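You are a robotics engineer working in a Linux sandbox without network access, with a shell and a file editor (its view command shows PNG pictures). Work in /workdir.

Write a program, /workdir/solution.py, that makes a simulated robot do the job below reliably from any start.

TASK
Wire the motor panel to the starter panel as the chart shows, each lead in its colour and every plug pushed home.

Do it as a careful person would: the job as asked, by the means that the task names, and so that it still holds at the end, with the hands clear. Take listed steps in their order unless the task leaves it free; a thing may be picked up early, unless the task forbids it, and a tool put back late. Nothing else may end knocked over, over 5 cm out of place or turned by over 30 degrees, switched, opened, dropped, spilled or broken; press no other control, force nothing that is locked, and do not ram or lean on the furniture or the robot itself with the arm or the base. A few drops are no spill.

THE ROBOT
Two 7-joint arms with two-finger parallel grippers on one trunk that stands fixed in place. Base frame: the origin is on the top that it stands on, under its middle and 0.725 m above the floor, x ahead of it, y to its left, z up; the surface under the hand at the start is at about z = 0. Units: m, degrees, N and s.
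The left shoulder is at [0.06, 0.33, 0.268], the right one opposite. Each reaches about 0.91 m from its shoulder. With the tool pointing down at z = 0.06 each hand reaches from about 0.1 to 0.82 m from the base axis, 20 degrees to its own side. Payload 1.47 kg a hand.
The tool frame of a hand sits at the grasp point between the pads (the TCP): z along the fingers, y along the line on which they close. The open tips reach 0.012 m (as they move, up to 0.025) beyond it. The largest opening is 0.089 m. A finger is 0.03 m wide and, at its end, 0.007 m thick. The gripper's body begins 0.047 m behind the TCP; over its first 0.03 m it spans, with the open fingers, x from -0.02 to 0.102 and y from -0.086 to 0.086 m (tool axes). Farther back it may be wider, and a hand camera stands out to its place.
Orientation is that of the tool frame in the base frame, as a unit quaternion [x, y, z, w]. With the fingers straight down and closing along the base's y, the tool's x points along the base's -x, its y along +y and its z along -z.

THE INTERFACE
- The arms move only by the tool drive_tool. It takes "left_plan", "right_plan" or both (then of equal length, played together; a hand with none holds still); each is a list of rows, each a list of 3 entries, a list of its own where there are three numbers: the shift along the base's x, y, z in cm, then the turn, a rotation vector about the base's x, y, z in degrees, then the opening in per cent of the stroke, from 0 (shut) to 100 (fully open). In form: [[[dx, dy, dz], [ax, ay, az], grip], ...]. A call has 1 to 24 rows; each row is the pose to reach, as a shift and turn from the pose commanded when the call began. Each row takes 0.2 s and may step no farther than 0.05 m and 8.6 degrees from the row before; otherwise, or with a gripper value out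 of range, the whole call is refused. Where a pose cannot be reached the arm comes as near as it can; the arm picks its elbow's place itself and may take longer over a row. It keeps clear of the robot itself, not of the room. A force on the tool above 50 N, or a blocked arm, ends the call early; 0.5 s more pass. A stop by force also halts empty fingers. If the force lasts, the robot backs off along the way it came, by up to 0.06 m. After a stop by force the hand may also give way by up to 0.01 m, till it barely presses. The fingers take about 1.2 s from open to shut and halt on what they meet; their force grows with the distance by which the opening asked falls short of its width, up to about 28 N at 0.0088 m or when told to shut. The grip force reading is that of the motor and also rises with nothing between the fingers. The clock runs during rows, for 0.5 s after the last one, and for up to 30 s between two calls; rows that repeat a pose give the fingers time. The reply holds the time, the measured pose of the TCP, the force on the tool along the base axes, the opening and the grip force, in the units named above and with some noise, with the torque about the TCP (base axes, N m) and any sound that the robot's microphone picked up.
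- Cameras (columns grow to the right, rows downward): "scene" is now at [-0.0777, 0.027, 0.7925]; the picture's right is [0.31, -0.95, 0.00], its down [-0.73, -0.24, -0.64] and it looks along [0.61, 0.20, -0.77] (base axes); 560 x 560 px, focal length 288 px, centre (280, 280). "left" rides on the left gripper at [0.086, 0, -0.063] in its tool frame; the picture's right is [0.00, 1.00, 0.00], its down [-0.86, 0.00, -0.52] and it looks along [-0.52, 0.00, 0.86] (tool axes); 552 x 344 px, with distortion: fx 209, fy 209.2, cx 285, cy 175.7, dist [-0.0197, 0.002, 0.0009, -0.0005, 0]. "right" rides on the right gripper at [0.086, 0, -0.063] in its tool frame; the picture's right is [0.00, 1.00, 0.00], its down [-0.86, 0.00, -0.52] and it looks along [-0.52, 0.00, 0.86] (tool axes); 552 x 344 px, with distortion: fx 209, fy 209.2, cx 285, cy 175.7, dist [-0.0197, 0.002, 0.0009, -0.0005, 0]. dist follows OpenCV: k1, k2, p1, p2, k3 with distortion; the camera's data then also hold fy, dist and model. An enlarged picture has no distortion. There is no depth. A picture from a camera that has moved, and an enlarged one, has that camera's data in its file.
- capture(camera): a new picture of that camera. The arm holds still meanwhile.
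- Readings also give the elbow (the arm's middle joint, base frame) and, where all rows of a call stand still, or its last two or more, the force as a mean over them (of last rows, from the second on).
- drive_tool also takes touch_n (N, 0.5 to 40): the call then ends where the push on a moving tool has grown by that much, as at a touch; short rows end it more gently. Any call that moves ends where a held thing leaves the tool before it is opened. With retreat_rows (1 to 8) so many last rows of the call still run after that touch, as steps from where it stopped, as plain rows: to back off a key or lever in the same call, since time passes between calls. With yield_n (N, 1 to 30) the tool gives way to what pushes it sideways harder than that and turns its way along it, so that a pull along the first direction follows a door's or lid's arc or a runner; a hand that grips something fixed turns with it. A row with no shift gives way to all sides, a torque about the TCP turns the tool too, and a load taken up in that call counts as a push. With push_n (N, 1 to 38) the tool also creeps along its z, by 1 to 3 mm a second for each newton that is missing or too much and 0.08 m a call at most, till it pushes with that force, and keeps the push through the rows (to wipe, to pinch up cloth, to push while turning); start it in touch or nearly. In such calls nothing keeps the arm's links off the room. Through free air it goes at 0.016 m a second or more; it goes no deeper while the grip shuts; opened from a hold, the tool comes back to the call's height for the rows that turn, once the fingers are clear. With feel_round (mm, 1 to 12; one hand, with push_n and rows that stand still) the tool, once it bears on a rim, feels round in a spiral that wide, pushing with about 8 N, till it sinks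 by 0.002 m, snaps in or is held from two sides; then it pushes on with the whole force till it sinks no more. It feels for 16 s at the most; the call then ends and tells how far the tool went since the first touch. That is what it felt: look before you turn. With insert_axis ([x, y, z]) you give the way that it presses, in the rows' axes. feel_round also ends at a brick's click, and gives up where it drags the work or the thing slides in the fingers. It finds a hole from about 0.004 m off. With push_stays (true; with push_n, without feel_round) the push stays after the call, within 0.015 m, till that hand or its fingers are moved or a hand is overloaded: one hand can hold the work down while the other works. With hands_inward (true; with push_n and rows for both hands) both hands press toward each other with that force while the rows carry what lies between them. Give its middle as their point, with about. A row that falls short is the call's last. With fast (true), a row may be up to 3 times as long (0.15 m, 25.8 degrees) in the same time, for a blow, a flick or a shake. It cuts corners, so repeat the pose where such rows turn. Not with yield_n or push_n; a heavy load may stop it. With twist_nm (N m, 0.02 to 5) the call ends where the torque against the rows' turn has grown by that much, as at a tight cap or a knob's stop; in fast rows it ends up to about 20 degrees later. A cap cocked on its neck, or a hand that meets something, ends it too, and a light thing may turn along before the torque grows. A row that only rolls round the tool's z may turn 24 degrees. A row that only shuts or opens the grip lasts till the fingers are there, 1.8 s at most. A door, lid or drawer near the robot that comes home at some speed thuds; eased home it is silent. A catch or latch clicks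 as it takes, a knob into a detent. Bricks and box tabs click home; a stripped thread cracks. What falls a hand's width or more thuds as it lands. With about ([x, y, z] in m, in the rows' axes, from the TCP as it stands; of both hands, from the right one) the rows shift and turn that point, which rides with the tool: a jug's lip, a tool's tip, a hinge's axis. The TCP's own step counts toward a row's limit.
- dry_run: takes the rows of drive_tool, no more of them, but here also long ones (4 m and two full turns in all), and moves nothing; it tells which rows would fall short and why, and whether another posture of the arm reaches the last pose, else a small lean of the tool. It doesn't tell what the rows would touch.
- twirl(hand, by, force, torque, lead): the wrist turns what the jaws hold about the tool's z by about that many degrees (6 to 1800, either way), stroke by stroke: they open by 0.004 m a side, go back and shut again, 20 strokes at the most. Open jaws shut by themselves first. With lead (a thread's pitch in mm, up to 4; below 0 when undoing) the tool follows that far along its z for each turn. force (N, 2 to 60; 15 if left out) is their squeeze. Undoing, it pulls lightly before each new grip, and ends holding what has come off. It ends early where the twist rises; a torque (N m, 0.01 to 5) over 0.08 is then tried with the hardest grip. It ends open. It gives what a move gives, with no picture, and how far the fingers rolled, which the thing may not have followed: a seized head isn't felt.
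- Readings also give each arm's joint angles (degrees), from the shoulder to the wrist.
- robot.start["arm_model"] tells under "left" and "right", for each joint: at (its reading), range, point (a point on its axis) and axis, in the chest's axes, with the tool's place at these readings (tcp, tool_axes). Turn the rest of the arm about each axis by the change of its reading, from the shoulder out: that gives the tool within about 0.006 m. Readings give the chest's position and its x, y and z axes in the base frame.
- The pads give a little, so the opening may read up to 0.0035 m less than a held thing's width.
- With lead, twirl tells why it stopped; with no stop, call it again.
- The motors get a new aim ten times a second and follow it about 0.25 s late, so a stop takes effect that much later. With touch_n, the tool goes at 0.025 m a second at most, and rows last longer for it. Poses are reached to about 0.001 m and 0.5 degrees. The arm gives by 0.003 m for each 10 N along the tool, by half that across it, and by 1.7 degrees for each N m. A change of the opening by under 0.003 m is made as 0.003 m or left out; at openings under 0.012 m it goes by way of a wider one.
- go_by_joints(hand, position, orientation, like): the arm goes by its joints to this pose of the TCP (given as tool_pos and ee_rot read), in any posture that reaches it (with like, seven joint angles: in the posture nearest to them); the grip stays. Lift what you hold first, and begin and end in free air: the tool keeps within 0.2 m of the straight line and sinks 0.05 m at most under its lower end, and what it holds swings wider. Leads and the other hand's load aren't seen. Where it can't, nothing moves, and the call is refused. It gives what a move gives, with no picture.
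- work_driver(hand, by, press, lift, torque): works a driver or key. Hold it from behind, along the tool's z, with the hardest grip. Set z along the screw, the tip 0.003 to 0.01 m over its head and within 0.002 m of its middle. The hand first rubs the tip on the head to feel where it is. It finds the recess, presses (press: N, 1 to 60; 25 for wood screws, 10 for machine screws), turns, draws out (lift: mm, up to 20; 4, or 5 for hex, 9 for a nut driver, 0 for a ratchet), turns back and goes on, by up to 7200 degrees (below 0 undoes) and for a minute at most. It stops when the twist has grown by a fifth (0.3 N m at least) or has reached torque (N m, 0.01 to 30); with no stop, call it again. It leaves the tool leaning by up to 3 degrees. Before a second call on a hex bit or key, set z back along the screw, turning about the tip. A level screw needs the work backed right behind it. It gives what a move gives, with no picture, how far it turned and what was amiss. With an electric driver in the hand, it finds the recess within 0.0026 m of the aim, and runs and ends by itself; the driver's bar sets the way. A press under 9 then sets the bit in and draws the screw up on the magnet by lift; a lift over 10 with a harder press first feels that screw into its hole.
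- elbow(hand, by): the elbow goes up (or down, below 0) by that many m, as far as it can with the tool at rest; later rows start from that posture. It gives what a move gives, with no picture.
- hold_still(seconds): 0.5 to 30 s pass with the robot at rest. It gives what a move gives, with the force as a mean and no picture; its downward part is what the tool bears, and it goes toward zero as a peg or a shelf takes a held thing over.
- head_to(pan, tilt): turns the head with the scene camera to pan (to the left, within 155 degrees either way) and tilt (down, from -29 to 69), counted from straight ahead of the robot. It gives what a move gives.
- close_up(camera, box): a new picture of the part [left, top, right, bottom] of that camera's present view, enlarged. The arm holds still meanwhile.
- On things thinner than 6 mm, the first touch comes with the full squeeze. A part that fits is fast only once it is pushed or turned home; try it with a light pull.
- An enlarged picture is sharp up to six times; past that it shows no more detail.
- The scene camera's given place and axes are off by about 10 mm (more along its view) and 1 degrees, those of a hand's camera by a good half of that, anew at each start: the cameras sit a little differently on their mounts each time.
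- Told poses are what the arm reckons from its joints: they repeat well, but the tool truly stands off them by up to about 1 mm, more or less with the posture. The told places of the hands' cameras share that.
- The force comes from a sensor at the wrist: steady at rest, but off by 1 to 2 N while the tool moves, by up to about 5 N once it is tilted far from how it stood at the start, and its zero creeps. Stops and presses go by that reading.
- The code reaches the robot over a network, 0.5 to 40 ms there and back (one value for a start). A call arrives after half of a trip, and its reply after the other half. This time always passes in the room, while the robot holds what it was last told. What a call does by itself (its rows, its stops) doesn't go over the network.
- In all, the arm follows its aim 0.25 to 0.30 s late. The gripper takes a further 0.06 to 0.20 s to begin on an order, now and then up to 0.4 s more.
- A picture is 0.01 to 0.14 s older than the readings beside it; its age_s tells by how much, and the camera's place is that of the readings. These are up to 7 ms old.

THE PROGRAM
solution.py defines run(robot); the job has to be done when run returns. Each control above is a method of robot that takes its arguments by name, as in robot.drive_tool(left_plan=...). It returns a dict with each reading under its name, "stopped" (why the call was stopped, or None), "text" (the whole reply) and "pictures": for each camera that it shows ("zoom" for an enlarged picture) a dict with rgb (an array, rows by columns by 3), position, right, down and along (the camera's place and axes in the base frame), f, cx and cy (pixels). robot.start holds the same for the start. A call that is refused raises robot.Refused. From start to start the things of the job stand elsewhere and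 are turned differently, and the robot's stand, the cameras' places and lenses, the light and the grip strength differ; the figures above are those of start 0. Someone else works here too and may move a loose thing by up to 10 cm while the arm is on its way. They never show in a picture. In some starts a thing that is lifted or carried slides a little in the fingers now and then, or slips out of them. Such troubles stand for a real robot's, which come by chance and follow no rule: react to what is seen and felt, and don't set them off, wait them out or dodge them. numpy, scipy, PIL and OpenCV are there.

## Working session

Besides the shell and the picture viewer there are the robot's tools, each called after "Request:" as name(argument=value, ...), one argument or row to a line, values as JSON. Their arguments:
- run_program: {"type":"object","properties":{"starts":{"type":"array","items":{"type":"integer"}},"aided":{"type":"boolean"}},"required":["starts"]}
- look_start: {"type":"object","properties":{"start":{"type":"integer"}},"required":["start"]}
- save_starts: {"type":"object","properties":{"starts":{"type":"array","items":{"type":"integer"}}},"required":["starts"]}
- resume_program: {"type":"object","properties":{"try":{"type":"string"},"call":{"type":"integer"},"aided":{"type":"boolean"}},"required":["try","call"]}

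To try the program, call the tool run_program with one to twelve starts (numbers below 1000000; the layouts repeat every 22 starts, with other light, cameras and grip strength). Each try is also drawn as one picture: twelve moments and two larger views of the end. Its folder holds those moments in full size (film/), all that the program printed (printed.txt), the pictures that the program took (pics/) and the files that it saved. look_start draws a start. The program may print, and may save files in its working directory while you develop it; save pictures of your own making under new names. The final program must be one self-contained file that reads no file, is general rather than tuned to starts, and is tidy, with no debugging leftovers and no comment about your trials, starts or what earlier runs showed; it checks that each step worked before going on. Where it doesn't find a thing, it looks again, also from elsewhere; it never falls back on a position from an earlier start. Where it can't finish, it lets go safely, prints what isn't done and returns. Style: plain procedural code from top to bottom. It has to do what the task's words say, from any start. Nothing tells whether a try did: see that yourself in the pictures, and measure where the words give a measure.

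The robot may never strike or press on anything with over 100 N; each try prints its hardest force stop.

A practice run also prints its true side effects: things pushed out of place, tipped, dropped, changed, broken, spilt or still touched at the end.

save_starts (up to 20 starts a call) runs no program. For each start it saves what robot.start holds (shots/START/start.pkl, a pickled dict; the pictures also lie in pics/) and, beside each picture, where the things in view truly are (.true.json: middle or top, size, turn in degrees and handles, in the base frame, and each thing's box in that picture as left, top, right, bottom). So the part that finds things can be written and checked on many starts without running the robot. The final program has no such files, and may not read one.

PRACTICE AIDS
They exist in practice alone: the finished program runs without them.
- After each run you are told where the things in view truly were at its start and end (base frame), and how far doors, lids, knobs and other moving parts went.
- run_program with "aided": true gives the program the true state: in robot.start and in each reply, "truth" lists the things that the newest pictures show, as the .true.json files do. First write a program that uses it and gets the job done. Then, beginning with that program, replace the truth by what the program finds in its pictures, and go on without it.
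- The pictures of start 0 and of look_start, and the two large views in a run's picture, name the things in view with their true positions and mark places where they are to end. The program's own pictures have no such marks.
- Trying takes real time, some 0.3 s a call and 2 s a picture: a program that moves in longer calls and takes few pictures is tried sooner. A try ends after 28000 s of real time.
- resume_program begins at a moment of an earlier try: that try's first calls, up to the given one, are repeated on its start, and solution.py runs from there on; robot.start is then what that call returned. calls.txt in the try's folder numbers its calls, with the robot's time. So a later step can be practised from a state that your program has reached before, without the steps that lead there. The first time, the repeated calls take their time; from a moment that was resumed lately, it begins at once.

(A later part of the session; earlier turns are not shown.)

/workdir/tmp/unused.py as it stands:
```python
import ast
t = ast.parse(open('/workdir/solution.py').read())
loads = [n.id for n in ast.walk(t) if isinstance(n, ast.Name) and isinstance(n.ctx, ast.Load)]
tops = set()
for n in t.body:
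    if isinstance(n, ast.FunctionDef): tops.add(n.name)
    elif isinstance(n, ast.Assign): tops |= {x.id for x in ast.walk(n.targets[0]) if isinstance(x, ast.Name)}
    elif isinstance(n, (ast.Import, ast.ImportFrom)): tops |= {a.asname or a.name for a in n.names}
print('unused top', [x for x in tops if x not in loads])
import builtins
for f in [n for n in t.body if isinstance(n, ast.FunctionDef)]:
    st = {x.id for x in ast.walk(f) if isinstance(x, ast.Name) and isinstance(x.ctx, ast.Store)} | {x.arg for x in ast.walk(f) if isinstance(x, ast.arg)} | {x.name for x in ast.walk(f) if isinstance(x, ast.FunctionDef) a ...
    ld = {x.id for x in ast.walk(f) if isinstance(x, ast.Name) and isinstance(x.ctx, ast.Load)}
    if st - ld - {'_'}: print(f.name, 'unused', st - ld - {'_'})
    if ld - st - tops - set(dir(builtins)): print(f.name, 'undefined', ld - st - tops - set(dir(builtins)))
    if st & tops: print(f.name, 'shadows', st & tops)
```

```bash
cd /workdir && sed -n 840,1236p solution_v6.py
```

```text
def tow_length(steps):
    """How far a plug's middle lies from a pinch so many steps along its cord, when that is pulled."""
    return CORD_STEP * (0.93 * steps + 3.6)


def towed(point, length, path):
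    """Where a plug ends that is towed along a path on a cord of this length."""
    for pull in ndimage.zoom(path, (8, 1), order=1, mode='nearest'):
        point = pull + (point - pull) * min(1, length / np.linalg.norm(point - pull))
    return point


def drags(job, plugs, plug):
    """Ways to drag a plug into the strip by its cord, with their costs.

    The pinch goes round the plug till it is in line, then straight on. Other leads should not be crossed, and the
    lead's other plug must not come near the table's edge."""
    others = outline([other for other in plugs if other['colour'] != plug['colour']])
    twins = [other['at'] for other in plugs if other['colour'] == plug['colour'] and other is not plug]
    in_easy_reach = job['sockets'][[3, 11], 0]
    places = {np.clip(plug['at'][0] + shift, *in_easy_reach) for shift in (-0.1, -0.05, 0, 0.05, 0.1)}
    for (trouble, n, pinch), x, out in product(pinches(job, others, plug), places, (-0.012, 0.012)):
        place = np.array([x, job['strip'] + out, PLUG_Z])
        if np.linalg.norm(place - plug['at']) < 0.025:
            continue
        slack, way = pinch['point'] - plug['at'], unit(place - plug['at'])
        swing = np.arctan2(np.cross(slack, way)[2], slack @ way)
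        turns = np.r_[np.linspace(0, swing, 2 + int(abs(swing) / 0.5)), swing]
        path = plug['at'] + Rot.from_rotvec(np.outer(turns, UP)).apply(slack)
        path[-1] = place + (tow_length(n) - 0.012 * abs(way[0])) * way
        ends = np.array([place, *(towed(twin, tow_length(2 * HALF_CORD - n), path) for twin in twins)])
        gaps = np.linalg.norm(np.linspace([plug['at'], *twins], ends, 12)[2:, :, None] - others, axis=3).min((1, 2))
        awkward = 2 * abs(swing) + 5 * ramp(-way[0], 0.9, 0.97) + 2 * (out > 0)
        crowded = 3 * (gaps.min() < 0.015) + 2 * ramp(-gaps[-1], -0.07, -0.03)
        risky = ramp(ends[:, 1].max() - job['strip'], 0.02, 0.06) + any(room(job, point) < 0.012 for point in path)
        yield trouble + awkward + crowded + 40 * risky, dict(pinch, colour=plug['colour'], path=path, turns=turns)


def landing_places(job, plugs, colour):
    """Places in the strip for the hanging end of a lead that is in its starter socket, each with how unfit it is."""
    others = outline([other for other in plugs if other['colour'] != colour])
    for back in np.arange(0.13, 0.245, 0.01):
        place = np.array([job['sockets'][job['wiring'][colour][1], 0] - back, job['strip'], PLUG_Z])
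        if job['sockets'][0, 0] + 0.06 < place[0] < job['sockets'][13, 0] - 0.17:
            crowded = ramp(0.065 - np.linalg.norm(others - place - [GRIP_BACK, 0, 0], axis=1).min(), 0, 0.05)
            tried = sum(np.linalg.norm(place - miss) < 0.015 for miss in job['misses'])
            yield 4 * crowded + 10 * abs(back - 0.21) + tried, place


def cheapest(choices):
    return min(choices, key=lambda choice: choice[0], default=(np.inf, None))


def ways_forward(job, views, plugs, colour):
    """The steps that would advance a lead, each with its cost.

    A loose lead is plugged into the starter panel, or first dragged clear. A lead with one plug in has its other
    plugged in, or is laid out anew if that one lies badly."""
    own, empty = [plug for plug in plugs if plug['colour'] == colour], empty_sockets(job, colour)
    starter = job['wiring'][colour][1]
    cost, landing = cheapest(landing_places(job, plugs, colour))
    if len(empty) == 1:
        seated, = set(job['wiring'][colour]) - set(empty)
        missed_by = own[0]['at'][1] - landing[1] if own and own[0]['score'] > 0.7 else 0.02
        ways = [(plug_trouble(job, views, plugs, plug), {'plug': plug, 'colour': colour, 'socket': empty[0]})
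                for plug in own]
        again = {'unplug': seated, 'colour': colour, 'socket': starter, 'landing': landing, 'missed by': missed_by}
        return ways + [(6 + 2 * job['unplugged'].count(colour), again)]
    under = any(lies_under(views, plug, other) for plug in own for other in plugs if other['colour'] != colour)
    wide_arc = job['arcs'][colour][:, 1].max() / 1000 - job['strip'] + 0.09
    cost += 3.5 * under + 40 * wide_arc
    just_dragged, ways = job['dragged'][-1:] == [colour], []
    for plug in own:
        base = cost + 3 * abs(plug['at'][0] - job['sockets'][4, 0])
        trouble = plug_trouble(job, views, plugs, plug) + 1.5 * (handedness(plug) < 0) - 4 * just_dragged
        ways.append((base + trouble, {'plug': plug, 'colour': colour, 'socket': starter, 'landing': landing}))
        trouble, step = cheapest(drags(job, plugs, plug))
        ways.append((base + 3 + trouble + 2 * job['dragged'].count(colour), step))
    return ways


def next_step(job):
    """Looks at the table and chooses what to do, finishing a begun lead first; None if nothing can be done."""
    near, far = job['sockets'][[0, 13], 0]
    begun = [colour for colour in open_leads(job)
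             if len(empty_sockets(job, colour)) == 1 and job['unplugged'].count(colour) < 4][:1]
    wide = [(x, 0.166, 0.47) for x in sorted((near + 0.01, far - 0.07), key=lambda x: abs(x - tool_at(job)[0]))]
    close = [((near + far) / 2, 0.17, 0.33), (far + 0.01, 0.13, 0.32), (near - 0.06, 0.08, 0.33)]
    searches = [(open_leads(job), wide + close, 2, 11), (open_leads(job), close + wide, 5, 35)]
    if begun:
        searches.insert(0, (begun, [(job['sockets'][job['wiring'][begun[0]][1], 0] - 0.18, 0.17, 0.36)], 1, 1.5))
    for colours, places, at_least, limit in searches:
        views, plugs = survey(job, colours, places, at_least)
        ways = [way for colour in begun or colours for way in ways_forward(job, views, plugs, colour)]
        cost, step = cheapest(ways)
        if cost < limit:
            return step
    return None


# ---------------------------------------------------------------- handling leads

def holds_plug(job):
    return 0.0105 < job['now']['left_gripper_width'] < 0.0152


def holds_anything(job):
    return job['opening'] == SHUT and job['now']['left_gripper_width'] > 0.0012


def let_go(job):
    """Opens the fingers a little and draws the hand up."""
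    set_opening(job, AJAR)
    move(job, tool_at(job) - 0.025 * attitude(job['angles']).apply(UP), touch_n=8)
    reach_to(job, np.r_[tool_at(job)[:2], max(CARRY_Z, tool_at(job)[2])], job['angles'][0])


def come_down(job, position, angles):
    """Brings the hand down along its fingers to a pose, or till it touches; tells whether it got near."""
    axis = attitude(angles).apply(UP)
    guarded = 0.07 if room(job, position) < ROOM else 0.024
    if move(job, position - 0.072 * axis, angles) and (guarded > 0.05 or move(job, position - guarded * axis)):
        move(job, position, touch_n=4)
    return np.linalg.norm(tool_at(job) - position) < 0.008


def sight_plug(job, plug):
    """Looks closely at a plug from just behind it; returns it as it shows there, or None."""
    position, angles = grip_pose(job, grip_point(plug), plug['yaw'])
    if not move(job, position + attitude(angles).apply([-0.02, 0, FINGER_TIP - CARRY_Z]), angles, AJAR):
        return None
    cam = camera(look(job, (170, 48, 400, 192)), job['mount'])
    view = table_view(cam, job['panels'], plug['at'], 0.065, 0.065, 0.0006)
    near = [seen for seen in find_plugs(view, plug['colour'], np.degrees(plug['yaw']) + np.arange(-20, 21, 10))
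            if np.linalg.norm(seen['at'] - plug['at']) < 0.015 and seen['score'] > 0.62]
    return dict(near[0], clutter=clutter([view], near[0])) if near else None


def pull_aside(job, plug):
    """Takes a crowded plug by its pin, where there is room for a finger, and draws it toward its freer side."""
    along, across = plug_axes(plug['yaw'])
    aside = across * np.sign(plug['clutter'][0] - plug['clutter'][1])
    pose = grip_pose(job, plug['at'] + 0.029 * along + 0.0075 * aside, plug['yaw'])
    stays_on_table = (plug['at'] + 0.04 * aside)[1] < job['strip'] + 0.05
    if pose and stays_on_table and come_down(job, pose[0] + 0.002 * UP, job['angles']):
        set_opening(job, SHUT)
        move(job, tool_at(job) + 0.035 * aside + 0.002 * UP, touch_n=8)


def take_plug(job, plug):
    """Grips a plug, above any cord beside it, and notes how deep it sits in the fingers; tells whether it is held."""
    seen = sight_plug(job, plug)
    if not seen:
        return False
    angles = job['angles'] + [np.degrees(np.arcsin(np.sin(seen['yaw'] - plug['yaw']))), 0, 0]
    cluttered = seen['clutter'].max() > 0.06
    for approach, height in zip((come_down, move), (0.005, 0.007) if cluttered else (0.0018, 0.006)):
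        position = np.r_[grip_point(seen)[:2], FINGER_TIP + height]
        if not approach(job, position, angles) or tool_at(job)[2] > position[2] + 0.0045:
            break
        set_opening(job, SHUT)
        if holds_plug(job) and not (cluttered and job['now']['left_gripper_width'] > 0.0138):
            job['depth'] = tool_at(job)[2] - PLUG_Z
            return True
        set_opening(job, AJAR)
    if cluttered:
        pull_aside(job, seen)
    let_go(job)
    return False


def take_cord(job, pinch):
    """Pinches a cord that lies on the table or hangs just over its edge; tells whether it is held."""
    position, angles = pinch['pose']
    axis = attitude(angles).apply(UP)
    if move(job, position - 0.14 * axis, angles, NARROW) and come_down(job, position - 0.001 * UP, angles):
        if not job['now']['stopped']:
            move(job, position - 0.02 * UP, touch_n=3)
        set_opening(job, SHUT)
        if holds_anything(job) and job['now']['left_gripper_width'] < 0.006:
            return True
    let_go(job)
    return False


def drag(job, step):
    """Drags a lead by its cord along a path, with the fingers just above the other leads; says how that went."""
    job['misses'].append(step['point'])
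    if not take_cord(job, step):
        return 'cord not gripped'
    job['dragged'].append(step['colour'])
    yaw, pitch, _ = job['angles']
    lifted = tool_at(job) * [1, 1, 0] - step['point'] + (step['pose'][0][2] + 0.03) * UP
    for point, turn in zip(step['path'], step['turns']):
        move(job, point + lifted, least_lean(point + lifted, np.clip(yaw + np.degrees(turn), -255, 70), pitch))
    held = holds_anything(job)
    move(job, tool_at(job) - 0.025 * UP, touch_n=3)
    let_go(job)
    return 'dragged clear' if held else 'cord slipped out of the fingers'


def hang_lead(job, over):
    """Lifts the held lead till it hangs free and still over a point of the table; tells whether it is still held."""
    (x, y, _), yaw = tool_at(job), job['angles'][0]
    taut = np.array([x, y, HANG_Z - 0.195])
    clear = np.array([min(x, job['sockets'][13, 0]), min(y, over[1]), HANG_Z])
    there = np.r_[over[:2], HANG_Z]
    if not (reach_to(job, np.r_[x, y, max(0.1, tool_at(job)[2])], yaw) and holds_anything(job)
            and reach_to(job, taut, yaw)
            and glide(job, [taut + 0.1 * UP, clear], least_lean(clear, yaw)) and holds_anything(job)
            and glide(job, [there], least_lean(there, 15)) and holds_anything(job)):
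        return False
    note(job, job['robot'].hold_still(seconds=16))
    return holds_anything(job)


def put_down(job, place, yaw):
    """Lets go of what may be held just over this place, high enough that a tilted plug does not kink its cord."""
    if holds_anything(job):
        reach_to(job, np.r_[tool_at(job)[:2], max(CARRY_Z, tool_at(job)[2])], job['angles'][0])
        reach_to(job, np.r_[place[:2], CARRY_Z], yaw)
        move(job, np.r_[place[:2], FINGER_TIP + 0.03], touch_n=2)
    let_go(job)


# ---------------------------------------------------------------- plugging in

def way_out(job, socket):
    return panel_axes(job['panels'][socket // 7])[1]


def socket_pose(job, socket, out):
    """The hand's place and angles that hold a plug in line with a socket, the fingers so far out from the panel."""
    position = job['sockets'][socket] + out * way_out(job, socket) + job['depth'] * UP
    return position, (np.degrees(job['panels'][socket // 7][3]), 0, 0)


def grip_at_socket(job, socket, out):
    """Shuts the fingers so far in front of a socket; tells whether they hold anything."""
    job['depth'] = FINGER_TIP + 0.0018 - PLUG_Z
    position, angles = socket_pose(job, socket, out)
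    if job['opening'] == SHUT:
        set_opening(job, AJAR)
        move(job, position, angles, touch_n=8)
    elif not (move(job, np.r_[position[:2], CARRY_Z], angles, AJAR) and come_down(job, position, angles)):
        return False
    set_opening(job, SHUT)
    return holds_anything(job)


def find_hole(job, socket):
    """Feels for a socket's hole with the held plug's pin, then sets the hand straight; tells whether the pin is in."""
    out = way_out(job, socket)
    before, angles = socket_pose(job, socket, BEFORE_SOCKET)
    for width in (4, 9):
        move(job, before, angles, touch_n=8)
        if not holds_plug(job):
            break
        nudge(job, (0, 0, 0), 3, push_n=12, insert_axis=(-out).tolist(), feel_round=width)
        if 'snap' in job['sounds']:
            return True
        sunk = -out @ job['now'].get('the left tool went since the first touch', out)
        if 'sank' in str(job['now']['stopped']) and sunk > 0.0053:
            pin = np.array([-GRIP_BACK - BODY_FRONT - 0.008, 0, job['depth']])
            pin_at = tool_at(job) + Rot.from_quat(job['now']['left_ee_rot']).apply(pin)
            move(job, pin_at - attitude(angles).apply(pin), angles)
            return True
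        move(job, tool_at(job) + 0.025 * out, angles)
    return False


def push(job, socket):
    """Pushes along a socket's axis, harder step by step, then eases off; tells whether the plug has snapped home.

    The arm bends aside under a push, which would jam the pin, so each step also takes off the side load."""
    out, slant, aside = way_out(job, socket), np.zeros(3), np.zeros(3)
    for force in PUSHES:
        if 'snap' in job['sounds']:
            break
        if not nudge(job, GIVE * force * slant, 5, push_n=force, insert_axis=(-out).tolist()):
            break
        aside += GIVE * force * slant
        slant = (force_on_tool(job) - (force_on_tool(job) @ out) * out) / force
    nudge(job, 1.5 * GIVE * force_on_tool(job) - aside, 2)
    for _ in range(3):
        if np.linalg.norm(force_on_tool(job)) > 3:
            nudge(job, GIVE * force_on_tool(job), 2)
    return heard(job, 'snap')


def pull_out(job, socket, out):
    """Grips the plug in a socket and draws it out; tells whether it is held."""
    if not (grip_at_socket(job, socket, out) and holds_plug(job)):
        let_go(job)
        return False
    move(job, tool_at(job) + 0.03 * way_out(job, socket))
    if heard(job, 'pop') or holds_plug(job):
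        job['seated'].discard(socket)
    return holds_plug(job)


def insert(job, socket):
    """Puts the held plug into a socket and lets go once it has snapped home; tells whether it has."""
    heard(job, 'snap')
    above, angles = socket_pose(job, socket, BEFORE_SOCKET + 0.006)
    move(job, above + 0.02 * UP, angles)
    for _ in range(2):
        if not find_hole(job, socket):
            break
        if push(job, socket) or (grip_at_socket(job, socket, BY_NECK) and push(job, socket)):
            job['seated'].add(socket)
            let_go(job)
            return True
        if not pull_out(job, socket, HALF_HOME):
            break
    return False


def check_socket(job, socket):
    """Feels whether a socket still has its plug, and pushes that plug home again."""
    if grip_at_socket(job, socket, HALF_HOME) and holds_plug(job):
        push(job, socket)
    elif job['opening'] == SHUT and not holds_anything(job):
        job['seated'].discard(socket)
    let_go(job)


def unplug(job, step):
    """Draws a lead's only seated plug out again, so that the lead can be laid out better; tells whether it is held."""
    lands_at = job['lands at'][step['colour']]
    lands_at[1] = np.clip(lands_at[1] + np.clip(0.5 * step['missed by'], -0.025, 0.025), 0.015, 0.085)
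    job['unplugged'].append(step['colour'])
    if not pull_out(job, step['unplug'], HOME):
        check_socket(job, step['unplug'])
        return False
    move(job, tool_at(job) + [0, 0.05, 0.08])
    return True


def wire(job, step):
    """Takes a plug, from the table or out of a socket, and plugs it in; says how that went.

    On the way to a lead's first socket, its other end is laid out where it can be taken next."""
    socket, colour = step['socket'], step['colour']
    if 'unplug' in step:
        if not unplug(job, step):
            return 'could not be unplugged to lay it out anew'
    elif not take_plug(job, step['plug']):
        job['misses'].append(grip_point(step['plug']))
        return 'plug not gripped'
    elif 'landing' in step:
        job['lands at'][colour] = np.array(LANDS_AT[handedness(step['plug'])])
    front, angles = socket_pose(job, socket, BEFORE_SOCKET + 0.016)
    front[2] = CARRY_Z
    if 'landing' in step:
        job['misses'].append(step['landing'])
        over = step['landing'] * [1, 1, 0] - job['lands at'][colour]
        bend = np.array([step['landing'][0] + 0.22, over[1], 0.26])
        rest, yaw = step['landing'] + [0.22, -0.02, 0], 55
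        arrived = hang_lead(job, over) and glide(job, [over + 0.38 * UP, bend], least_lean(bend, 15))
    else:
        rest, yaw = grip_point(step['plug']), job['angles'][0]
        arrived = move(job, np.r_[tool_at(job)[:2], CARRY_Z])
    arrived = arrived and move(job, front, angles)
    if not holds_plug(job):
        setback = 'plug slipped in the fingers' if holds_anything(job) else 'plug slipped out of the fingers'
    elif not arrived:
        setback = 'stopped on the way to the socket'
    elif not insert(job, socket):
        setback = 'plug did not go in'
    else:
        return 'laid out anew' if 'unplug' in step else f'home in the {PANELS[socket // 7]} panel'
    job['misses'].append(rest)
    put_down(job, rest, yaw)
    return setback


# ---------------------------------------------------------------- the job

def run(robot):
    job = {'robot': robot, 'now': robot.start, 'opening': OPEN, 'angles': np.zeros(3), 'mount': np.zeros(6),
           'sounds': set(), 'seated': set(), 'misses': [], 'unplugged': [], 'dragged': [], 'lands at': {}}
    park_right_hand(robot)
    if not (find_panels(job) and measure_panels(job) and read_wiring(job)):
        print('Nothing is wired: the panels or the chart could not be made out.')
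        return
    for _ in range(MOST_STEPS):
        step = next_step(job) if open_leads(job) else None
        if step is None:
            break
        outcome = wire(job, step) if 'socket' in step else drag(job, step)
        print(f"{step['colour']}: {outcome}")
        if heard(job, 'pop'):
            for socket in sorted(job['seated']):
                check_socket(job, socket)
    reach_to(job, np.r_[tool_at(job)[0], 0.2, 0.3], 0)
    print(f"Not wired: {', '.join(open_leads(job))}." if open_leads(job) else 'All seven leads are wired.')
```

```bash
cd /workdir && cat exp_level.py; cat dev.sh; cat build.sh; cat dev_trace.py; cat dev.txt; ls runs | tail -30
```

```text
def show(job, what):
    r = job['now']
    print(what, r['clock'], r['left_tool_pos'], read_angles(job, 0).round(1), r['left_contact_force'], r['left_gripper_width'], str(r['stopped'])[:20], r.get('heard'))
    look(job, (145, 130, 425, 306))


def run(robot):
    job = {'robot': robot, 'now': robot.start, 'sounds': set(), 'misses': []}
    find_panels(job)
    job.update(opening=SHUT, depth=0.0213, angles=np.zeros(3))
    position, angles = socket_pose(job, 1, -0.036)
    position[2] = PANEL_TOP + FINGER_TIP + 0.0018
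    move(job, np.r_[tool_at(job)[:2] + [0, 0.012], position[2] + 0.04])
    move(job, position + 0.04 * UP, (-80, 0, 0)); show(job, 'over')
    nudge(job, (0, 0, 0), 20, push_n=14); show(job, 'touch')
    nudge(job, GIVE * force_on_tool(job), 2)
    set_opening(job, 50); show(job, 'open')
    move(job, position, touch_n=3); show(job, 'down')
    set_opening(job, SHUT); show(job, 'shut')
    job['depth'] = tool_at(job)[2] - PANEL_TOP - PLUG_Z
    move(job, tool_at(job) + 0.015 * UP)
    front, angles = socket_pose(job, 0, BEFORE_SOCKET + 0.016)
    move(job, np.r_[front[:2], tool_at(job)[2]], angles); show(job, 'front')
    print(insert(job, 0))
#!/bin/bash
cd /workdir; cat src/p*.py dev_trace.py $1 > solution.py; wc -l solution.py
#!/bin/bash
cd /workdir; cat src/p*.py > solution.py; python tmp/unused.py; wc -l solution.py


# ---- development wrappers (never in the final file)
import pickle
np.set_printoptions(precision=4, suppress=True, linewidth=170, legacy='1.25')
DEV = eval(open('/workdir/dev.txt').read())
MOST_STEPS = DEV.get('steps', 40)


def log(*a):
    open('log.txt', 'a').write(' '.join(str(x) for x in a) + '\n')


def wrap(name, before=None, after=None):
    inner = globals()[name]

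    def outer(*a, **k):
        if before:
            before(*a, **k)
        result = inner(*a, **k)
        if after:
            after(result, *a)
        return result
    globals()[name] = outer


def trace(_, job, r):
    extra = [l[:130] for l in r['text'].split('\n') if not l.startswith(('left_', 'right_', 'chest', 'head pan', 'clock', 'left joints', 'right joints', 'hardest', 'stops so'))]
    log('      ', r['clock'], r['left_tool_pos'], np.round(read_angles(job, job['angles'][0])), 'F', r['left_contact_force'], 'w', r['left_gripper_width'], 'g', r['left_gripper_force'], extra or '', 'J', [round(a) for a in r.get('left_joint angles', [])])


def keep(job):
    pickle.dump({k: v for k, v in job.items() if k not in ('robot', 'now')}, open('job_%07.1f.pkl' % job['now']['clock'], 'wb'))


def log_step(step, job):
    if step:
        log('STEP', {k: (v['colour'], v['at'][:2].round(3), round(np.degrees(v['yaw']))) if k == 'plug' else v[1][:2] if k == 'pose' else v[-1][:2].round(3) if k == 'path' else round(np.degrees(v[-1])) if k == 'turns' else v[:2].round(3) if isinstance(v, np.ndarray) else v for k, v in step.items() if (k != 'colour' or 'plug' not in step)})


def log_survey(result, job, *_):
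    views, plugs = result
    log('survey', len(views), *('\n      %s %s yaw %.0f s%.2f/%.2f t%.1f' % (p['colour'], p['at'][:2].round(3), np.degrees(p['yaw']), p['score'], p['shows'][:HALF_CORD].mean(), plug_trouble(job, views, plugs, p)) for p in plugs))


wrap('note', after=trace)
wrap('next_step', keep, log_step)
wrap('survey', after=log_survey)
wrap('calibrate', after=lambda r, *a: log(r[0].tolist(), [p.tolist() for p in r[1]], r[2], r[3]))
wrap('wire', after=lambda r, *a: r.startswith('home') or log('!', r))
wrap('drag', after=lambda r, *a: r.startswith('dragged') or log('!', r))
wrap('pull_aside', lambda *a: log('! aside'))
wrap('pull_out', lambda *a: log('! pull out'))
wrap('check_socket', lambda job, socket: log('! check', socket))
wrap('go_by_joints', lambda *a: log('! posture'))
wrap('grip_at_socket', lambda job, socket, out: out == BY_NECK and log('! by neck'))
wrap('find_hole', after=lambda r, *a: r or log('! no hole'))
if DEV.get('inhand'):
    wrap('nudge', lambda job, *a, **k: 'feel_round' in k and look(job, (205, 215, 365, 315)))
if DEV.get('job'):
    park_right_hand = lambda robot: None
    measure_panels = read_wiring = lambda job: True

    def find_panels(job):
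        job.update(pickle.load(open(DEV['job'], 'rb')))
        log(job['mount'].tolist(), [p.tolist() for p in job['panels']], 0, 0)
        return True
{'steps': 4, 'inhand': 1, 'job': '/workdir/tmp/j122.pkl'}
026_start26
026_start28
026_start29
026_start33
026_start38
026_start39
026_start41
026_start43
026_start44
026_start45
026_start46
026_start47
027_start115
027_start118
027_start119
027_start120
027_start121
027_start122
027_start123
027_start124
027_start125
027_start128
027_start129
027_start130
028_start122
029_start122
030_start122
031_start122
032_start122
033_start122
```

```bash
cd /workdir && ls runs/028_start122 runs/029_start122 runs/030_start122 && cat runs/028_start122/log.txt | cut -c1-220 | head -90
```

```text
runs/028_start122:
calls.txt
film
film.png
pics
printed.txt
solution.py

runs/029_start122:
calls.txt
film
film.png
pics
printed.txt
solution.py

runs/030_start122:
calls.txt
film
film.png
job_00179.7.pkl
job_00246.9.pkl
job_00329.2.pkl
job_00411.7.pkl
log.txt
pics
printed.txt
solution.pycat: runs/028_start122/log.txt: No such file or directory
```

```bash
cd /workdir && cat runs/027_start122/printed.txt | uniq -c | head -80; sed -n 1,130p runs/027_start122/calls.txt | cut -c1-170
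```

```text
      1 green: home in the starter panel
     10 green: plug did not go in
      2 green: laid out anew
      3 green: plug did not go in
      1 green: laid out anew
     31 green: plug did not go in
      1 green: laid out anew
      1 red: home in the starter panel
      1 red: plug did not go in
      3 red: laid out anew
      2 red: plug not gripped
      1 red: laid out anew
      1 red: plug did not go in
      1 grey: home in the starter panel
      1 grey: home in the motor panel
      1 brown: dragged clear
      1 yellow: dragged clear
      1 yellow: home in the starter panel
      1 yellow: laid out anew
      1 yellow: plug did not go in
      3 yellow: laid out anew
      1 red: laid out anew
      1 yellow: plug not gripped
      1 Not wired: brown, black, red, yellow, blue, green.
1 1.4 s drive_tool
2 6.2 s go_by_joints
3 6.9 s drive_tool
4 6.9 s capture
5 9.1 s drive_tool
6 9.1 s capture
7 9.1 s close_up
8 11.0 s drive_tool
9 11.0 s capture
10 13.2 s drive_tool
11 13.2 s capture
12 15.9 s drive_tool
13 15.9 s capture
14 18.8 s drive_tool
15 18.8 s capture
16 20.7 s drive_tool
17 20.8 s capture
18 20.8 s close_up
19 26.9 s drive_tool
20 26.9 s close_up
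21 30.3 s drive_tool
22 30.3 s close_up
23 37.5 s drive_tool
24 37.5 s close_up
25 48.7 s drive_tool
26 48.8 s close_up
27 50.4 s drive_tool
28 51.5 s drive_tool
29 53.0 s drive_tool
30 54.1 s drive_tool
31 55.8 s drive_tool
32 57.5 s drive_tool
33 62.9 s drive_tool
34 68.2 s drive_tool
35 84.7 s hold_still
36 90.0 s drive_tool
37 91.7 s drive_tool
38 92.7 s drive_tool
39 94.0 s drive_tool
40 97.5 s drive_tool
41 98.2 s drive_tool
42 99.8 s drive_tool
43 101.3 s drive_tool
44 102.8 s drive_tool
45 103.7 s drive_tool
46 104.7 s drive_tool
47 105.6 s drive_tool
48 106.5 s drive_tool
49 107.7 s drive_tool
50 109.2 s drive_tool
51 110.3 s drive_tool
52 112.1 s drive_tool
53 112.1 s close_up
54 116.8 s drive_tool
55 116.8 s close_up
56 118.7 s drive_tool
57 119.7 s drive_tool
58 121.1 s drive_tool
59 122.5 s drive_tool
60 123.7 s drive_tool
61 127.1 s drive_tool
62 128.0 s drive_tool
63 129.4 s drive_tool
64 147.1 s drive_tool
65 147.8 s drive_tool
66 148.7 s drive_tool
67 166.7 s drive_tool
68 167.4 s drive_tool
69 168.3 s drive_tool
70 171.5 s drive_tool
71 176.1 s drive_tool
72 177.2 s drive_tool
73 178.7 s drive_tool
74 179.7 s drive_tool
75 183.2 s drive_tool
76 183.2 s close_up
77 186.9 s drive_tool
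78 186.9 s close_up
79 188.1 s drive_tool
80 189.1 s drive_tool
81 190.6 s drive_tool
82 191.7 s drive_tool
83 192.8 s drive_tool
84 195.1 s drive_tool
85 196.0 s drive_tool
86 197.4 s drive_tool
87 215.1 s drive_tool
88 215.8 s drive_tool
89 217.0 s drive_tool
90 234.7 s drive_tool
91 235.4 s drive_tool
92 236.3 s drive_tool
93 238.6 s drive_tool
94 242.9 s drive_tool
95 243.8 s drive_tool
96 245.3 s drive_tool
97 246.3 s drive_tool
98 248.8 s drive_tool
99 248.8 s close_up
100 251.3 s drive_tool
101 251.3 s close_up
102 257.9 s drive_tool
103 257.9 s close_up
104 265.8 s drive_tool
105 265.8 s close_up
106 267.8 s drive_tool
107 268.7 s drive_tool
108 270.2 s drive_tool
109 271.3 s drive_tool
110 272.4 s drive_tool
111 274.8 s drive_tool
112 275.7 s drive_tool
113 277.0 s drive_tool
114 294.6 s drive_tool
115 295.3 s drive_tool
116 296.2 s drive_tool
117 314.0 s drive_tool
118 314.7 s drive_tool
119 315.6 s drive_tool
120 318.8 s drive_tool
121 323.7 s drive_tool
122 324.6 s drive_tool
123 326.3 s drive_tool
124 327.2 s drive_tool
125 329.9 s drive_tool
126 329.9 s close_up
127 332.2 s drive_tool
128 332.3 s close_up
129 339.6 s drive_tool
130 339.6 s close_up
```

```bash
cd /workdir && cut -c1-210 runs/030_start122/log.txt | head -100
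```

```text
[-0.009377989200926456, 0.009625968311947376, -0.001566413257008784, 0.00013588558093364296, -0.0023459822125303357, -0.010256504661034047] [[0.36885463580788924, 0.0747083894360263, 0.050389073433987984, -0.00
       183.3 [0.3505, 0.1789, 0.2754] [  0. -16.  -0.] F [-0.3, 0.0, -0.1] w 0.0889 g 0.2  J [6, -25, 26, 130, -3, 80, 120]
survey 1 
      green [0.359 0.3  ] yaw -60 s0.92/1.00 t0.0
STEP {'plug': ('green', array([0.359, 0.3  ]), -60), 'socket': 0}
       187.5 [0.3519, 0.2959, 0.1445] [-60.  -0.   0.] F [0.1, 0.1, 0.0] w 0.0207 g 0.1  J [14, -29, -8, 159, -5, 50, 40]
       188.8 [0.366, 0.3036, 0.0998] [-58.   0.  -0.] F [0.6, 0.1, -0.1] w 0.0207 g 0.1  J [14, -19, -9, 159, -5, 40, 40]
       189.8 [0.3652, 0.3038, 0.0516] [-58.   0.   0.] F [-0.2, 0.0, 0.0] w 0.0207 g 0.1  J [14, -10, -10, 162, -3, 28, 39]
       191.2 [0.3664, 0.3035, 0.0272] [-59.   0.   0.] F [0.2, -0.1, 0.0] w 0.0207 g 0.1  J [15, -4, -10, 162, -2, 22, 37]
       192.6 [0.3664, 0.3035, 0.0272] [-59.   0.   0.] F [0.2, 0.0, 0.0] w 0.0125 g 27.9  J [15, -4, -10, 162, -2, 21, 37]
       193.7 [0.3667, 0.3031, 0.1455] [-58.   0.  -0.] F [0.5, -0.1, 0.1] w 0.0125 g 27.8  J [14, -26, -10, 156, -6, 50, 41]
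       195.8 [0.2662, 0.1364, 0.1444] [-0.  0. -0.] F [0.1, -0.6, -0.6] w 0.0125 g 28.0  J [19, -34, 24, 160, 17, 53, 120]
       196.7 [0.2669, 0.1261, 0.0922] [-0. -0.  0.] F [0.0, 0.0, -0.3] w 0.0125 g 27.4  J [18, -24, 29, 163, 18, 40, 122]
       198.1 [0.2663, 0.1204, 0.0712] [ 0. -0.  0.] F [0.6, 0.0, 0.1] w 0.0125 g 27.6  J [18, -19, 32, 163, 17, 34, 124]
       215.9 [0.265, 0.1103, 0.0705] [ 0. -0.  0.] F [1.7, 8.8, 1.9] w 0.0125 g 27.6 ['the left tool went since the first touch: [-0.0009, -0.0001, 0.0003]'] J [17, -17, 33, 162, 17, 34, 126]
       216.6 [0.2656, 0.1313, 0.0717] [-0.  0. -0.] F [0.4, 0.0, 0.1] w 0.0125 g 27.6  J [18, -21, 30, 165, 18, 35, 120]
       217.6 [0.2661, 0.12, 0.071] [-0.  0. -0.] F [0.0, 0.2, -0.2] w 0.0125 g 28.1  J [17, -19, 32, 163, 18, 34, 123]
       235.3 [0.2653, 0.11, 0.0761] [ 0. -0.  0.] F [3.0, 9.1, 0.2] w 0.0125 g 27.5 ['the left tool went since the first touch: [-0.001, -0.0001, 0.0059]'] J [17, -18, 34, 162, 17, 36, 125]
       236.1 [0.2648, 0.1317, 0.0776] [-0.  0.  0.] F [0.1, -0.3, 0.0] w 0.0125 g 28.0  J [18, -23, 30, 165, 19, 36, 120]
! no hole
       237.0 [0.2649, 0.132, 0.1448] [-0. -0. -0.] F [0.7, -0.3, 0.1] w 0.0125 g 28.0  J [18, -34, 27, 159, 18, 54, 119]
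       239.3 [0.3686, 0.3058, 0.1448] [-58.   0.  -0.] F [-0.1, -0.4, 0.0] w 0.0125 g 27.8  J [11, -25, -7, 156, -4, 50, 39]
       243.4 [0.3684, 0.3052, 0.0557] [-59.  -0.   0.] F [-0.1, -0.4, -0.2] w 0.0125 g 27.7  J [11, -10, -7, 161, -3, 28, 38]
       244.5 [0.3684, 0.3052, 0.0556] [-59.  -0.   0.] F [-0.2, -0.2, -0.1] w 0.0215 g 0.1  J [11, -10, -7, 161, -3, 28, 38]
       246.0 [0.3683, 0.3053, 0.0806] [-59.   0.  -0.] F [0.1, -0.1, -0.1] w 0.0215 g 0.1  J [11, -15, -7, 160, -3, 35, 38]
       246.9 [0.3683, 0.3051, 0.1448] [-58.   0.  -0.] F [0.0, 0.1, -0.4] w 0.0215 g 0.0  J [12, -25, -8, 156, -4, 50, 40]
! plug did not go in
       250.2 [0.3509, 0.1793, 0.2758] [ -0. -16.  -0.] F [-0.1, -0.2, 0.1] w 0.0889 g 0.0  J [4, -25, 28, 130, -3, 80, 119]
survey 1 
      green [0.356 0.295] yaw -64 s0.93/1.00 t3.0
       253.6 [0.2772, 0.1752, 0.3858] [ -0. -16.  -0.] F [-0.1, -0.2, 0.0] w 0.0889 g 0.0  J [8, -35, 25, 119, 0, 102, 118]
       260.9 [0.6868, 0.1757, 0.3883] [  0. -16.  15.] F [0.4, -0.4, 0.1] w 0.0889 g 0.0  J [9, 35, 24, 48, -35, 93, 118]
survey 2 
      brown [0.479 0.215] yaw -20 s0.93/0.96 t0.0 
      brown [0.544 0.202] yaw -30 s0.75/1.00 t4.3 
      black [0.824 0.092] yaw -4 s0.83/1.00 t50.0 
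      black [0.879 0.086] yaw -4 s0.82/1.00 t50.0 
      grey [0.331 0.145] yaw 13 s0.88/0.87 t0.0 
      grey [0.286 0.127] yaw 18 s0.86/0.90 t0.0 
      red [0.738 0.18 ] yaw 7 s0.94/1.00 t0.0 
      red [0.682 0.174] yaw 5 s0.92/1.00 t0.0 
      yellow [0.176 0.253] yaw -20 s0.87/0.99 t50.0 
      yellow [0.231 0.233] yaw -23 s0.87/0.99 t50.0 
      blue [0.584 0.151] yaw 23 s0.93/0.96 t0.0 
      blue [0.537 0.128] yaw 27 s0.84/0.89 t1.4 
      green [0.356 0.295] yaw -64 s0.88/1.00 t3.0
STEP {'plug': ('green', array([0.356, 0.295]), -64), 'socket': 0}
       269.8 [0.3482, 0.2917, 0.1448] [-65.   0.   0.] F [0.0, 0.0, 0.0] w 0.0207 g 0.1  J [-4, -30, 12, 159, 8, 51, 26]
       271.1 [0.3611, 0.2979, 0.1003] [-62.   0.  -0.] F [0.1, -0.1, -0.1] w 0.0207 g 0.1  J [-6, -20, 13, 160, 7, 40, 30]
       272.0 [0.3604, 0.298, 0.0511] [-62.   0.  -0.] F [0.2, -0.1, -0.2] w 0.0207 g 0.0  J [-7, -10, 15, 163, 5, 28, 31]
       273.5 [0.3615, 0.2988, 0.0272] [-62.  -0.   0.] F [0.3, -0.1, -0.1] w 0.0207 g 0.0  J [-8, -5, 15, 163, 4, 21, 31]
       274.6 [0.3614, 0.2988, 0.0271] [-62.  -0.   0.] F [0.2, -0.1, 0.0] w 0.0125 g 27.9  J [-8, -5, 15, 163, 4, 21, 31]
       275.7 [0.3615, 0.2985, 0.1452] [-62.  -0.   0.] F [0.0, 0.0, -0.6] w 0.0125 g 27.8  J [-8, -28, 14, 157, 8, 50, 28]
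       278.1 [0.2665, 0.1365, 0.1452] [-0. -0.  0.] F [0.1, -0.1, -0.5] w 0.0125 g 27.8  J [-1, -42, 44, 158, 33, 59, 107]
       279.0 [0.2666, 0.1258, 0.0915] [ 0.  0. -0.] F [-0.2, 0.0, -0.3] w 0.0125 g 27.8  J [-3, -32, 53, 161, 36, 46, 108]
       280.4 [0.267, 0.1205, 0.0713] [0. 0. 0.] F [0.1, -0.1, -0.2] w 0.0125 g 27.8  J [-5, -27, 57, 162, 36, 39, 109]
       298.1 [0.2664, 0.1099, 0.0703] [ 0. -0. -0.] F [0.5, 9.1, 2.6] w 0.0125 g 28.2 ['the left tool went since the first touch: [-0.0002, -0.0001, -0.0001]'] J [-6, -25, 59, 160, 35, 39, 112]
       298.8 [0.2667, 0.131, 0.0711] [-0.  0.  0.] F [0.0, -0.1, -0.4] w 0.0125 g 28.1  J [-4, -28, 54, 163, 37, 39, 107]
       299.8 [0.2664, 0.1197, 0.0712] [-0.  0.  0.] F [0.4, 0.0, -0.2] w 0.0125 g 27.7  J [-5, -26, 56, 162, 36, 39, 109]
       317.5 [0.2644, 0.1096, 0.0767] [ 0. -0.  0.] F [3.0, 8.3, 0.4] w 0.0125 g 27.3 ['the left tool went since the first touch: [-0.0017, -0.0002, 0.0058]'] J [-5, -27, 58, 160, 35, 41, 112]
       318.3 [0.2642, 0.1307, 0.0786] [-0.  0. -0.] F [0.4, 0.0, -0.3] w 0.0125 g 28.3  J [-2, -30, 53, 163, 37, 42, 107]
! no hole
       319.2 [0.2636, 0.1309, 0.1442] [-0.  0.  0.] F [0.2, -0.3, -0.3] w 0.0125 g 27.4  J [1, -42, 44, 158, 33, 59, 108]
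       321.5 [0.3669, 0.3008, 0.1451] [-61.   0.   0.] F [0.2, -0.1, -0.2] w 0.0125 g 27.7  J [-7, -26, 12, 156, 7, 50, 28]
       325.6 [0.366, 0.2991, 0.0555] [-62.  -0.  -0.] F [0.2, -0.2, 0.1] w 0.0125 g 27.8  J [-8, -11, 15, 162, 5, 28, 30]
       326.8 [0.3659, 0.2991, 0.0555] [-62.  -0.  -0.] F [0.2, -0.2, 0.2] w 0.0215 g 0.1  J [-8, -11, 15, 162, 5, 28, 30]
       328.3 [0.3659, 0.2988, 0.0812] [-62.   0.  -0.] F [0.3, 0.1, 0.3] w 0.0215 g 0.0  J [-7, -16, 14, 160, 7, 35, 29]
       329.2 [0.3656, 0.299, 0.1449] [-61.  -0.   0.] F [0.0, -0.2, -0.1] w 0.0215 g 0.0  J [-6, -26, 12, 156, 7, 50, 29]
! plug did not go in
       331.9 [0.3515, 0.1796, 0.276] [  0. -16.  -0.] F [0.1, 0.0, 0.0] w 0.0889 g 0.0  J [-20, -34, 45, 130, 8, 81, 107]
survey 1 
      green [0.35 0.29] yaw -67 s0.95/1.00 t3.0
       334.6 [0.2763, 0.1761, 0.3856] [ -0. -16.   0.] F [0.0, 0.1, 0.0] w 0.0889 g 0.1  J [-14, -44, 36, 119, 9, 103, 105]
       341.9 [0.6866, 0.1742, 0.3897] [ -0. -16.  15.] F [0.0, -0.2, 0.2] w 0.0889 g 0.1  J [1, 39, 47, 47, -50, 98, 122]
survey 2 
      brown [0.478 0.215] yaw -20 s0.93/0.96 t0.0 
      brown [0.543 0.201] yaw -30 s0.73/1.00 t4.9 
      black [0.879 0.086] yaw -4 s0.83/1.00 t50.0 
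      black [0.824 0.092] yaw -4 s0.82/1.00 t50.0 
      grey [0.285 0.129] yaw 18 s0.87/0.86 t0.0 
      grey [0.33  0.146] yaw 15 s0.86/0.95 t0.0 
      red [0.737 0.182] yaw 5 s0.92/1.00 t0.0 
      red [0.682 0.176] yaw 7 s0.91/1.00 t0.0 
      yellow [0.173 0.253] yaw -21 s0.88/0.99 t50.0 
      yellow [0.23  0.233] yaw -23 s0.86/0.99 t50.0 
      blue [0.583 0.151] yaw 23 s0.92/0.97 t0.0 
      blue [0.536 0.129] yaw 29 s0.80/0.89 t1.4 
      green [0.351 0.29 ] yaw -66 s0.90/1.00 t3.0
STEP {'plug': ('green', array([0.351, 0.29 ]), -66), 'socket': 0}
       351.9 [0.3432, 0.2868, 0.1438] [-66.   0.   0.] F [0.1, 0.0, -0.1] w 0.0215 g 0.0  J [-25, -36, 34, 159, 24, 55, 13]
       353.2 [0.3565, 0.2929, 0.0995] [-64.  -0.  -0.] F [0.0, 0.0, -0.2] w 0.0215 g 0.0  J [-29, -26, 39, 160, 23, 43, 16]
       354.1 [0.3568, 0.2917, 0.0517] [-64.   0.   0.] F [0.1, -0.2, 0.4] w 0.0215 g 0.0  J [-32, -14, 44, 162, 20, 30, 18]
       355.6 [0.3566, 0.2933, 0.0276] [-64.  -0.   0.] F [0.1, 0.0, -0.1] w 0.0215 g 0.1  J [-36, -7, 46, 164, 14, 22, 23]
       356.7 [0.3565, 0.2933, 0.0275] [-64.  -0.   0.] F [-0.1, -0.1, -0.1] w 0.0125 g 28.4  J [-36, -7, 46, 164, 14, 22, 23]
       357.9 [0.3563, 0.2927, 0.1451] [-64.  -0.  -0.] F [0.2, 0.0, -0.6] w 0.0125 g 27.6  J [-29, -34, 36, 157, 24, 54, 14]
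       360.3 [0.2666, 0.1365, 0.1445] [-0.  0. -0.] F [0.4, 0.2, -0.1] w 0.0129 g 27.7  J [-18, -58, 58, 156, 49, 73, 92]
       361.2 [0.2662, 0.1268, 0.0913] [ 0. -0.  0.] F [0.1, 0.1, -0.4] w 0.0129 g 27.5  J [-21, -53, 70, 159, 57, 62, 92]
       362.6 [0.267, 0.1197, 0.0725] [-0. -0.  0.] F [0.0, -0.1, -0.2] w 0.0129 g 26.9  J [-23, -50, 75, 158, 60, 58, 92]
       380.3 [0.2671, 0.1109, 0.0729] [ 0. -0. -0.] F [1.1, 9.6, 1.8] w 0.0125 g 27.9 ['the left tool went since the first touch: [-0.0002, 0.0, 0.0006]'] J [-23, -48, 76, 157, 59, 57, 94]
       381.0 [0.2665, 0.1315, 0.0733] [-0.  0.  0.] F [0.2, -0.2, -0.3] w 0.0125 g 27.6  J [-21, -49, 72, 160, 59, 57, 91]
```

```bash
cd /workdir/tmp && cat vt.py; cat ih4.py; ls ../runs/030_start122/pics | head -50; ls ../runs/027_start122/pics | head -40
```

```text
import sys,re,glob,os,cv2,numpy as np
# usage: vt.py run cols scale t1 t2 ...  (pictures nearest to these times, or a-b ranges)
def listing(run):
    d=f'/workdir/runs/{run}'
    ts=[float(l.split()[1]) for l in open(d+'/calls.txt') if 'close_up' in l or 'capture' in l]
    fs=sorted([f for f in glob.glob(d+'/pics/*.png') if not os.path.basename(f).startswith('000')],key=lambda f:int(os.path.basename(f).split('_')[0]))
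    if len(ts)!=len(fs): print('count',len(ts),len(fs))
    return list(zip(ts[len(ts)-len(fs):],fs))
if __name__=='__main__':
    cols=int(sys.argv[2]); sc=float(sys.argv[3]); ims=[]
    for run in sys.argv[1].split(','):
        L=listing(run)
        for a in sys.argv[4:]:
            if '-' in a[1:]: lo,hi=map(float,a.split('-')); sel=[x for x in L if lo<=x[0]<=hi]
            elif a.startswith('#'): sel=[L[int(a[1:])]]
            elif a.startswith('e'): sel=[L[-int(a[1:])]]
            else: sel=[min(L,key=lambda x:abs(x[0]-float(a)))]
            for t,f in sel:
                im=cv2.imread(f); c=np.zeros((348,552,3),np.uint8)
                if im.shape[0]>348: k=min(348/im.shape[0],552/im.shape[1]); im=cv2.resize(im,None,fx=k,fy=k,interpolation=cv2.INTER_AREA)
                im=im[:348,:552]; c[:im.shape[0],:im.shape[1]]=im
                c=cv2.resize(c,None,fx=sc,fy=sc,interpolation=cv2.INTER_CUBIC if sc>1 else cv2.INTER_AREA)
                cv2.putText(c,'%s %.0fs'%(run[9:],t),(3,14),0,0.5,(255,0,255),1); ims.append(c)
    while len(ims)%cols: ims.append(ims[0]*0)
    cv2.imwrite('/workdir/tmp/a.png',np.vstack([np.hstack(ims[i:i+cols]) for i in range(0,len(ims),cols)]))
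import sys, os, pickle
from ih3 import *
base = sys.argv[1]
f = f'mount_{base}.pkl'
if not os.path.exists(f): pickle.dump(mount_of(base), open(f, 'wb'))
m = pickle.load(open(f, 'rb')); ims = []
for run in sys.argv[2:]:
    for f in picfiles(run):
        j = json.load(open(f[:-3] + 'json'))
        if 'zoom' in f and 700 < j['f'] < 760 and j['cy'] < 0: ims.append(strip(f, m, [run[:3], str(num(f))]))
save(tile(ims, 14))
098_zoom.json
098_zoom.png
101_zoom.json
101_zoom.png
111_zoom.json
111_zoom.png
116_zoom.json
116_zoom.png
128_zoom.json
128_zoom.png
130_zoom.json
130_zoom.png
132_zoom.json
132_zoom.png
135_zoom.json
135_zoom.png
144_zoom.json
144_zoom.png
149_zoom.json
149_zoom.png
160_zoom.json
160_zoom.png
163_zoom.json
163_zoom.png
165_zoom.json
165_zoom.png
167_zoom.json
167_zoom.png
177_zoom.json
177_zoom.png
182_zoom.json
182_zoom.png
193_zoom.json
193_zoom.png
195_zoom.json
195_zoom.png
198_zoom.json
198_zoom.png
200_zoom.json
200_zoom.png
209_zoom.json
209_zoom.png
214_zoom.json
214_zoom.png
000_left.json
000_left.png
000_right.json
000_right.png
000_scene.json
000_scene.png
005_left.json
005_left.png
007_left.json
007_left.png
008_zoom.json
008_zoom.png
010_left.json
010_left.png
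013_left.json
013_left.png
015_left.json
015_left.png
018_left.json
018_left.png
020_left.json
020_left.png
021_zoom.json
021_zoom.png
024_zoom.json
024_zoom.png
026_zoom.json
026_zoom.png
029_zoom.json
029_zoom.png
032_zoom.json
032_zoom.png
067_zoom.json
067_zoom.png
070_zoom.json
070_zoom.png
095_zoom.json
095_zoom.png
098_zoom.json
098_zoom.png
```

```bash
cd /workdir/tmp && cat ih3.py; python vt.py 030_start122 3 1 195-300
```

```text
import pickle, sys
from lib import *
D = pickle.load(open('ih.pkl', 'rb'))
def strip(f, mount, lab):
    # the plane of the plug's top as it should lie, in the tool frame: straighten by the mount so that runs compare
    pic = loadf(f); cam = camera(pic, mount); told = np.array([pic['right'], pic['down'], pic['along']])
    CT = np.array([[0, 1, 0], [-0.8572, 0, -0.515], [-0.515, 0, 0.8572]])
    R = told.T @ CT; tcp = np.array(pic['position']) - R @ CAMERA_IN_TOOL
    pts = grid(np.array([0.0, -0.009, 0.0213]), np.array([0, 0.0002, 0]), np.array([-0.0002, 0, 0]), 90, 290)
    a = sample(cam, tcp + pts @ R.T)[0]; a = np.ascontiguousarray(255 * (a / 255) ** 0.7)
    for x in (0.023, 0.0395): cv2.line(a, (0, int(x / .0002)), (12, int(x / .0002)), (255, 255, 0), 1); cv2.line(a, (78, int(x / .0002)), (90, int(x / .0002)), (255, 255, 0), 1)
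    for k, s in enumerate(lab): cv2.putText(a, s, (2, 14 + 14 * k), 0, 0.42, (255, 0, 255), 1)
    return a
def mount_of(run):
    g = {}; exec(open('/workdir/solution_v6.py').read(), g)
    P = (loadf(f) for f in picfiles(run)); g['look'] = lambda job, box=None: next(P); g['aim_camera'] = g['go_by_joints'] = lambda *a: True
    job = {'mount': np.zeros(6)}; g['find_panels'](job); g['measure_panels'](job); return job['mount']
if __name__ == '__main__':
    m = mount_of('027_start122')
    ims = [strip(f'/workdir/runs/028_start122/pics/{n}_zoom.png', m, ['122', n]) for n in ('081', '086')]
    for d in D:
        if (d['colour'] == 'green' and d['kind'] == 'second') or d['res'] != 'S':
            ims.append(strip(d['f'], cal_of(d['run'])[0], [d['run'][9:], d['res'] + '*' * d['again'], d['kind'][:2]]))
    save(tile(ims, 14))
count 37 22
```

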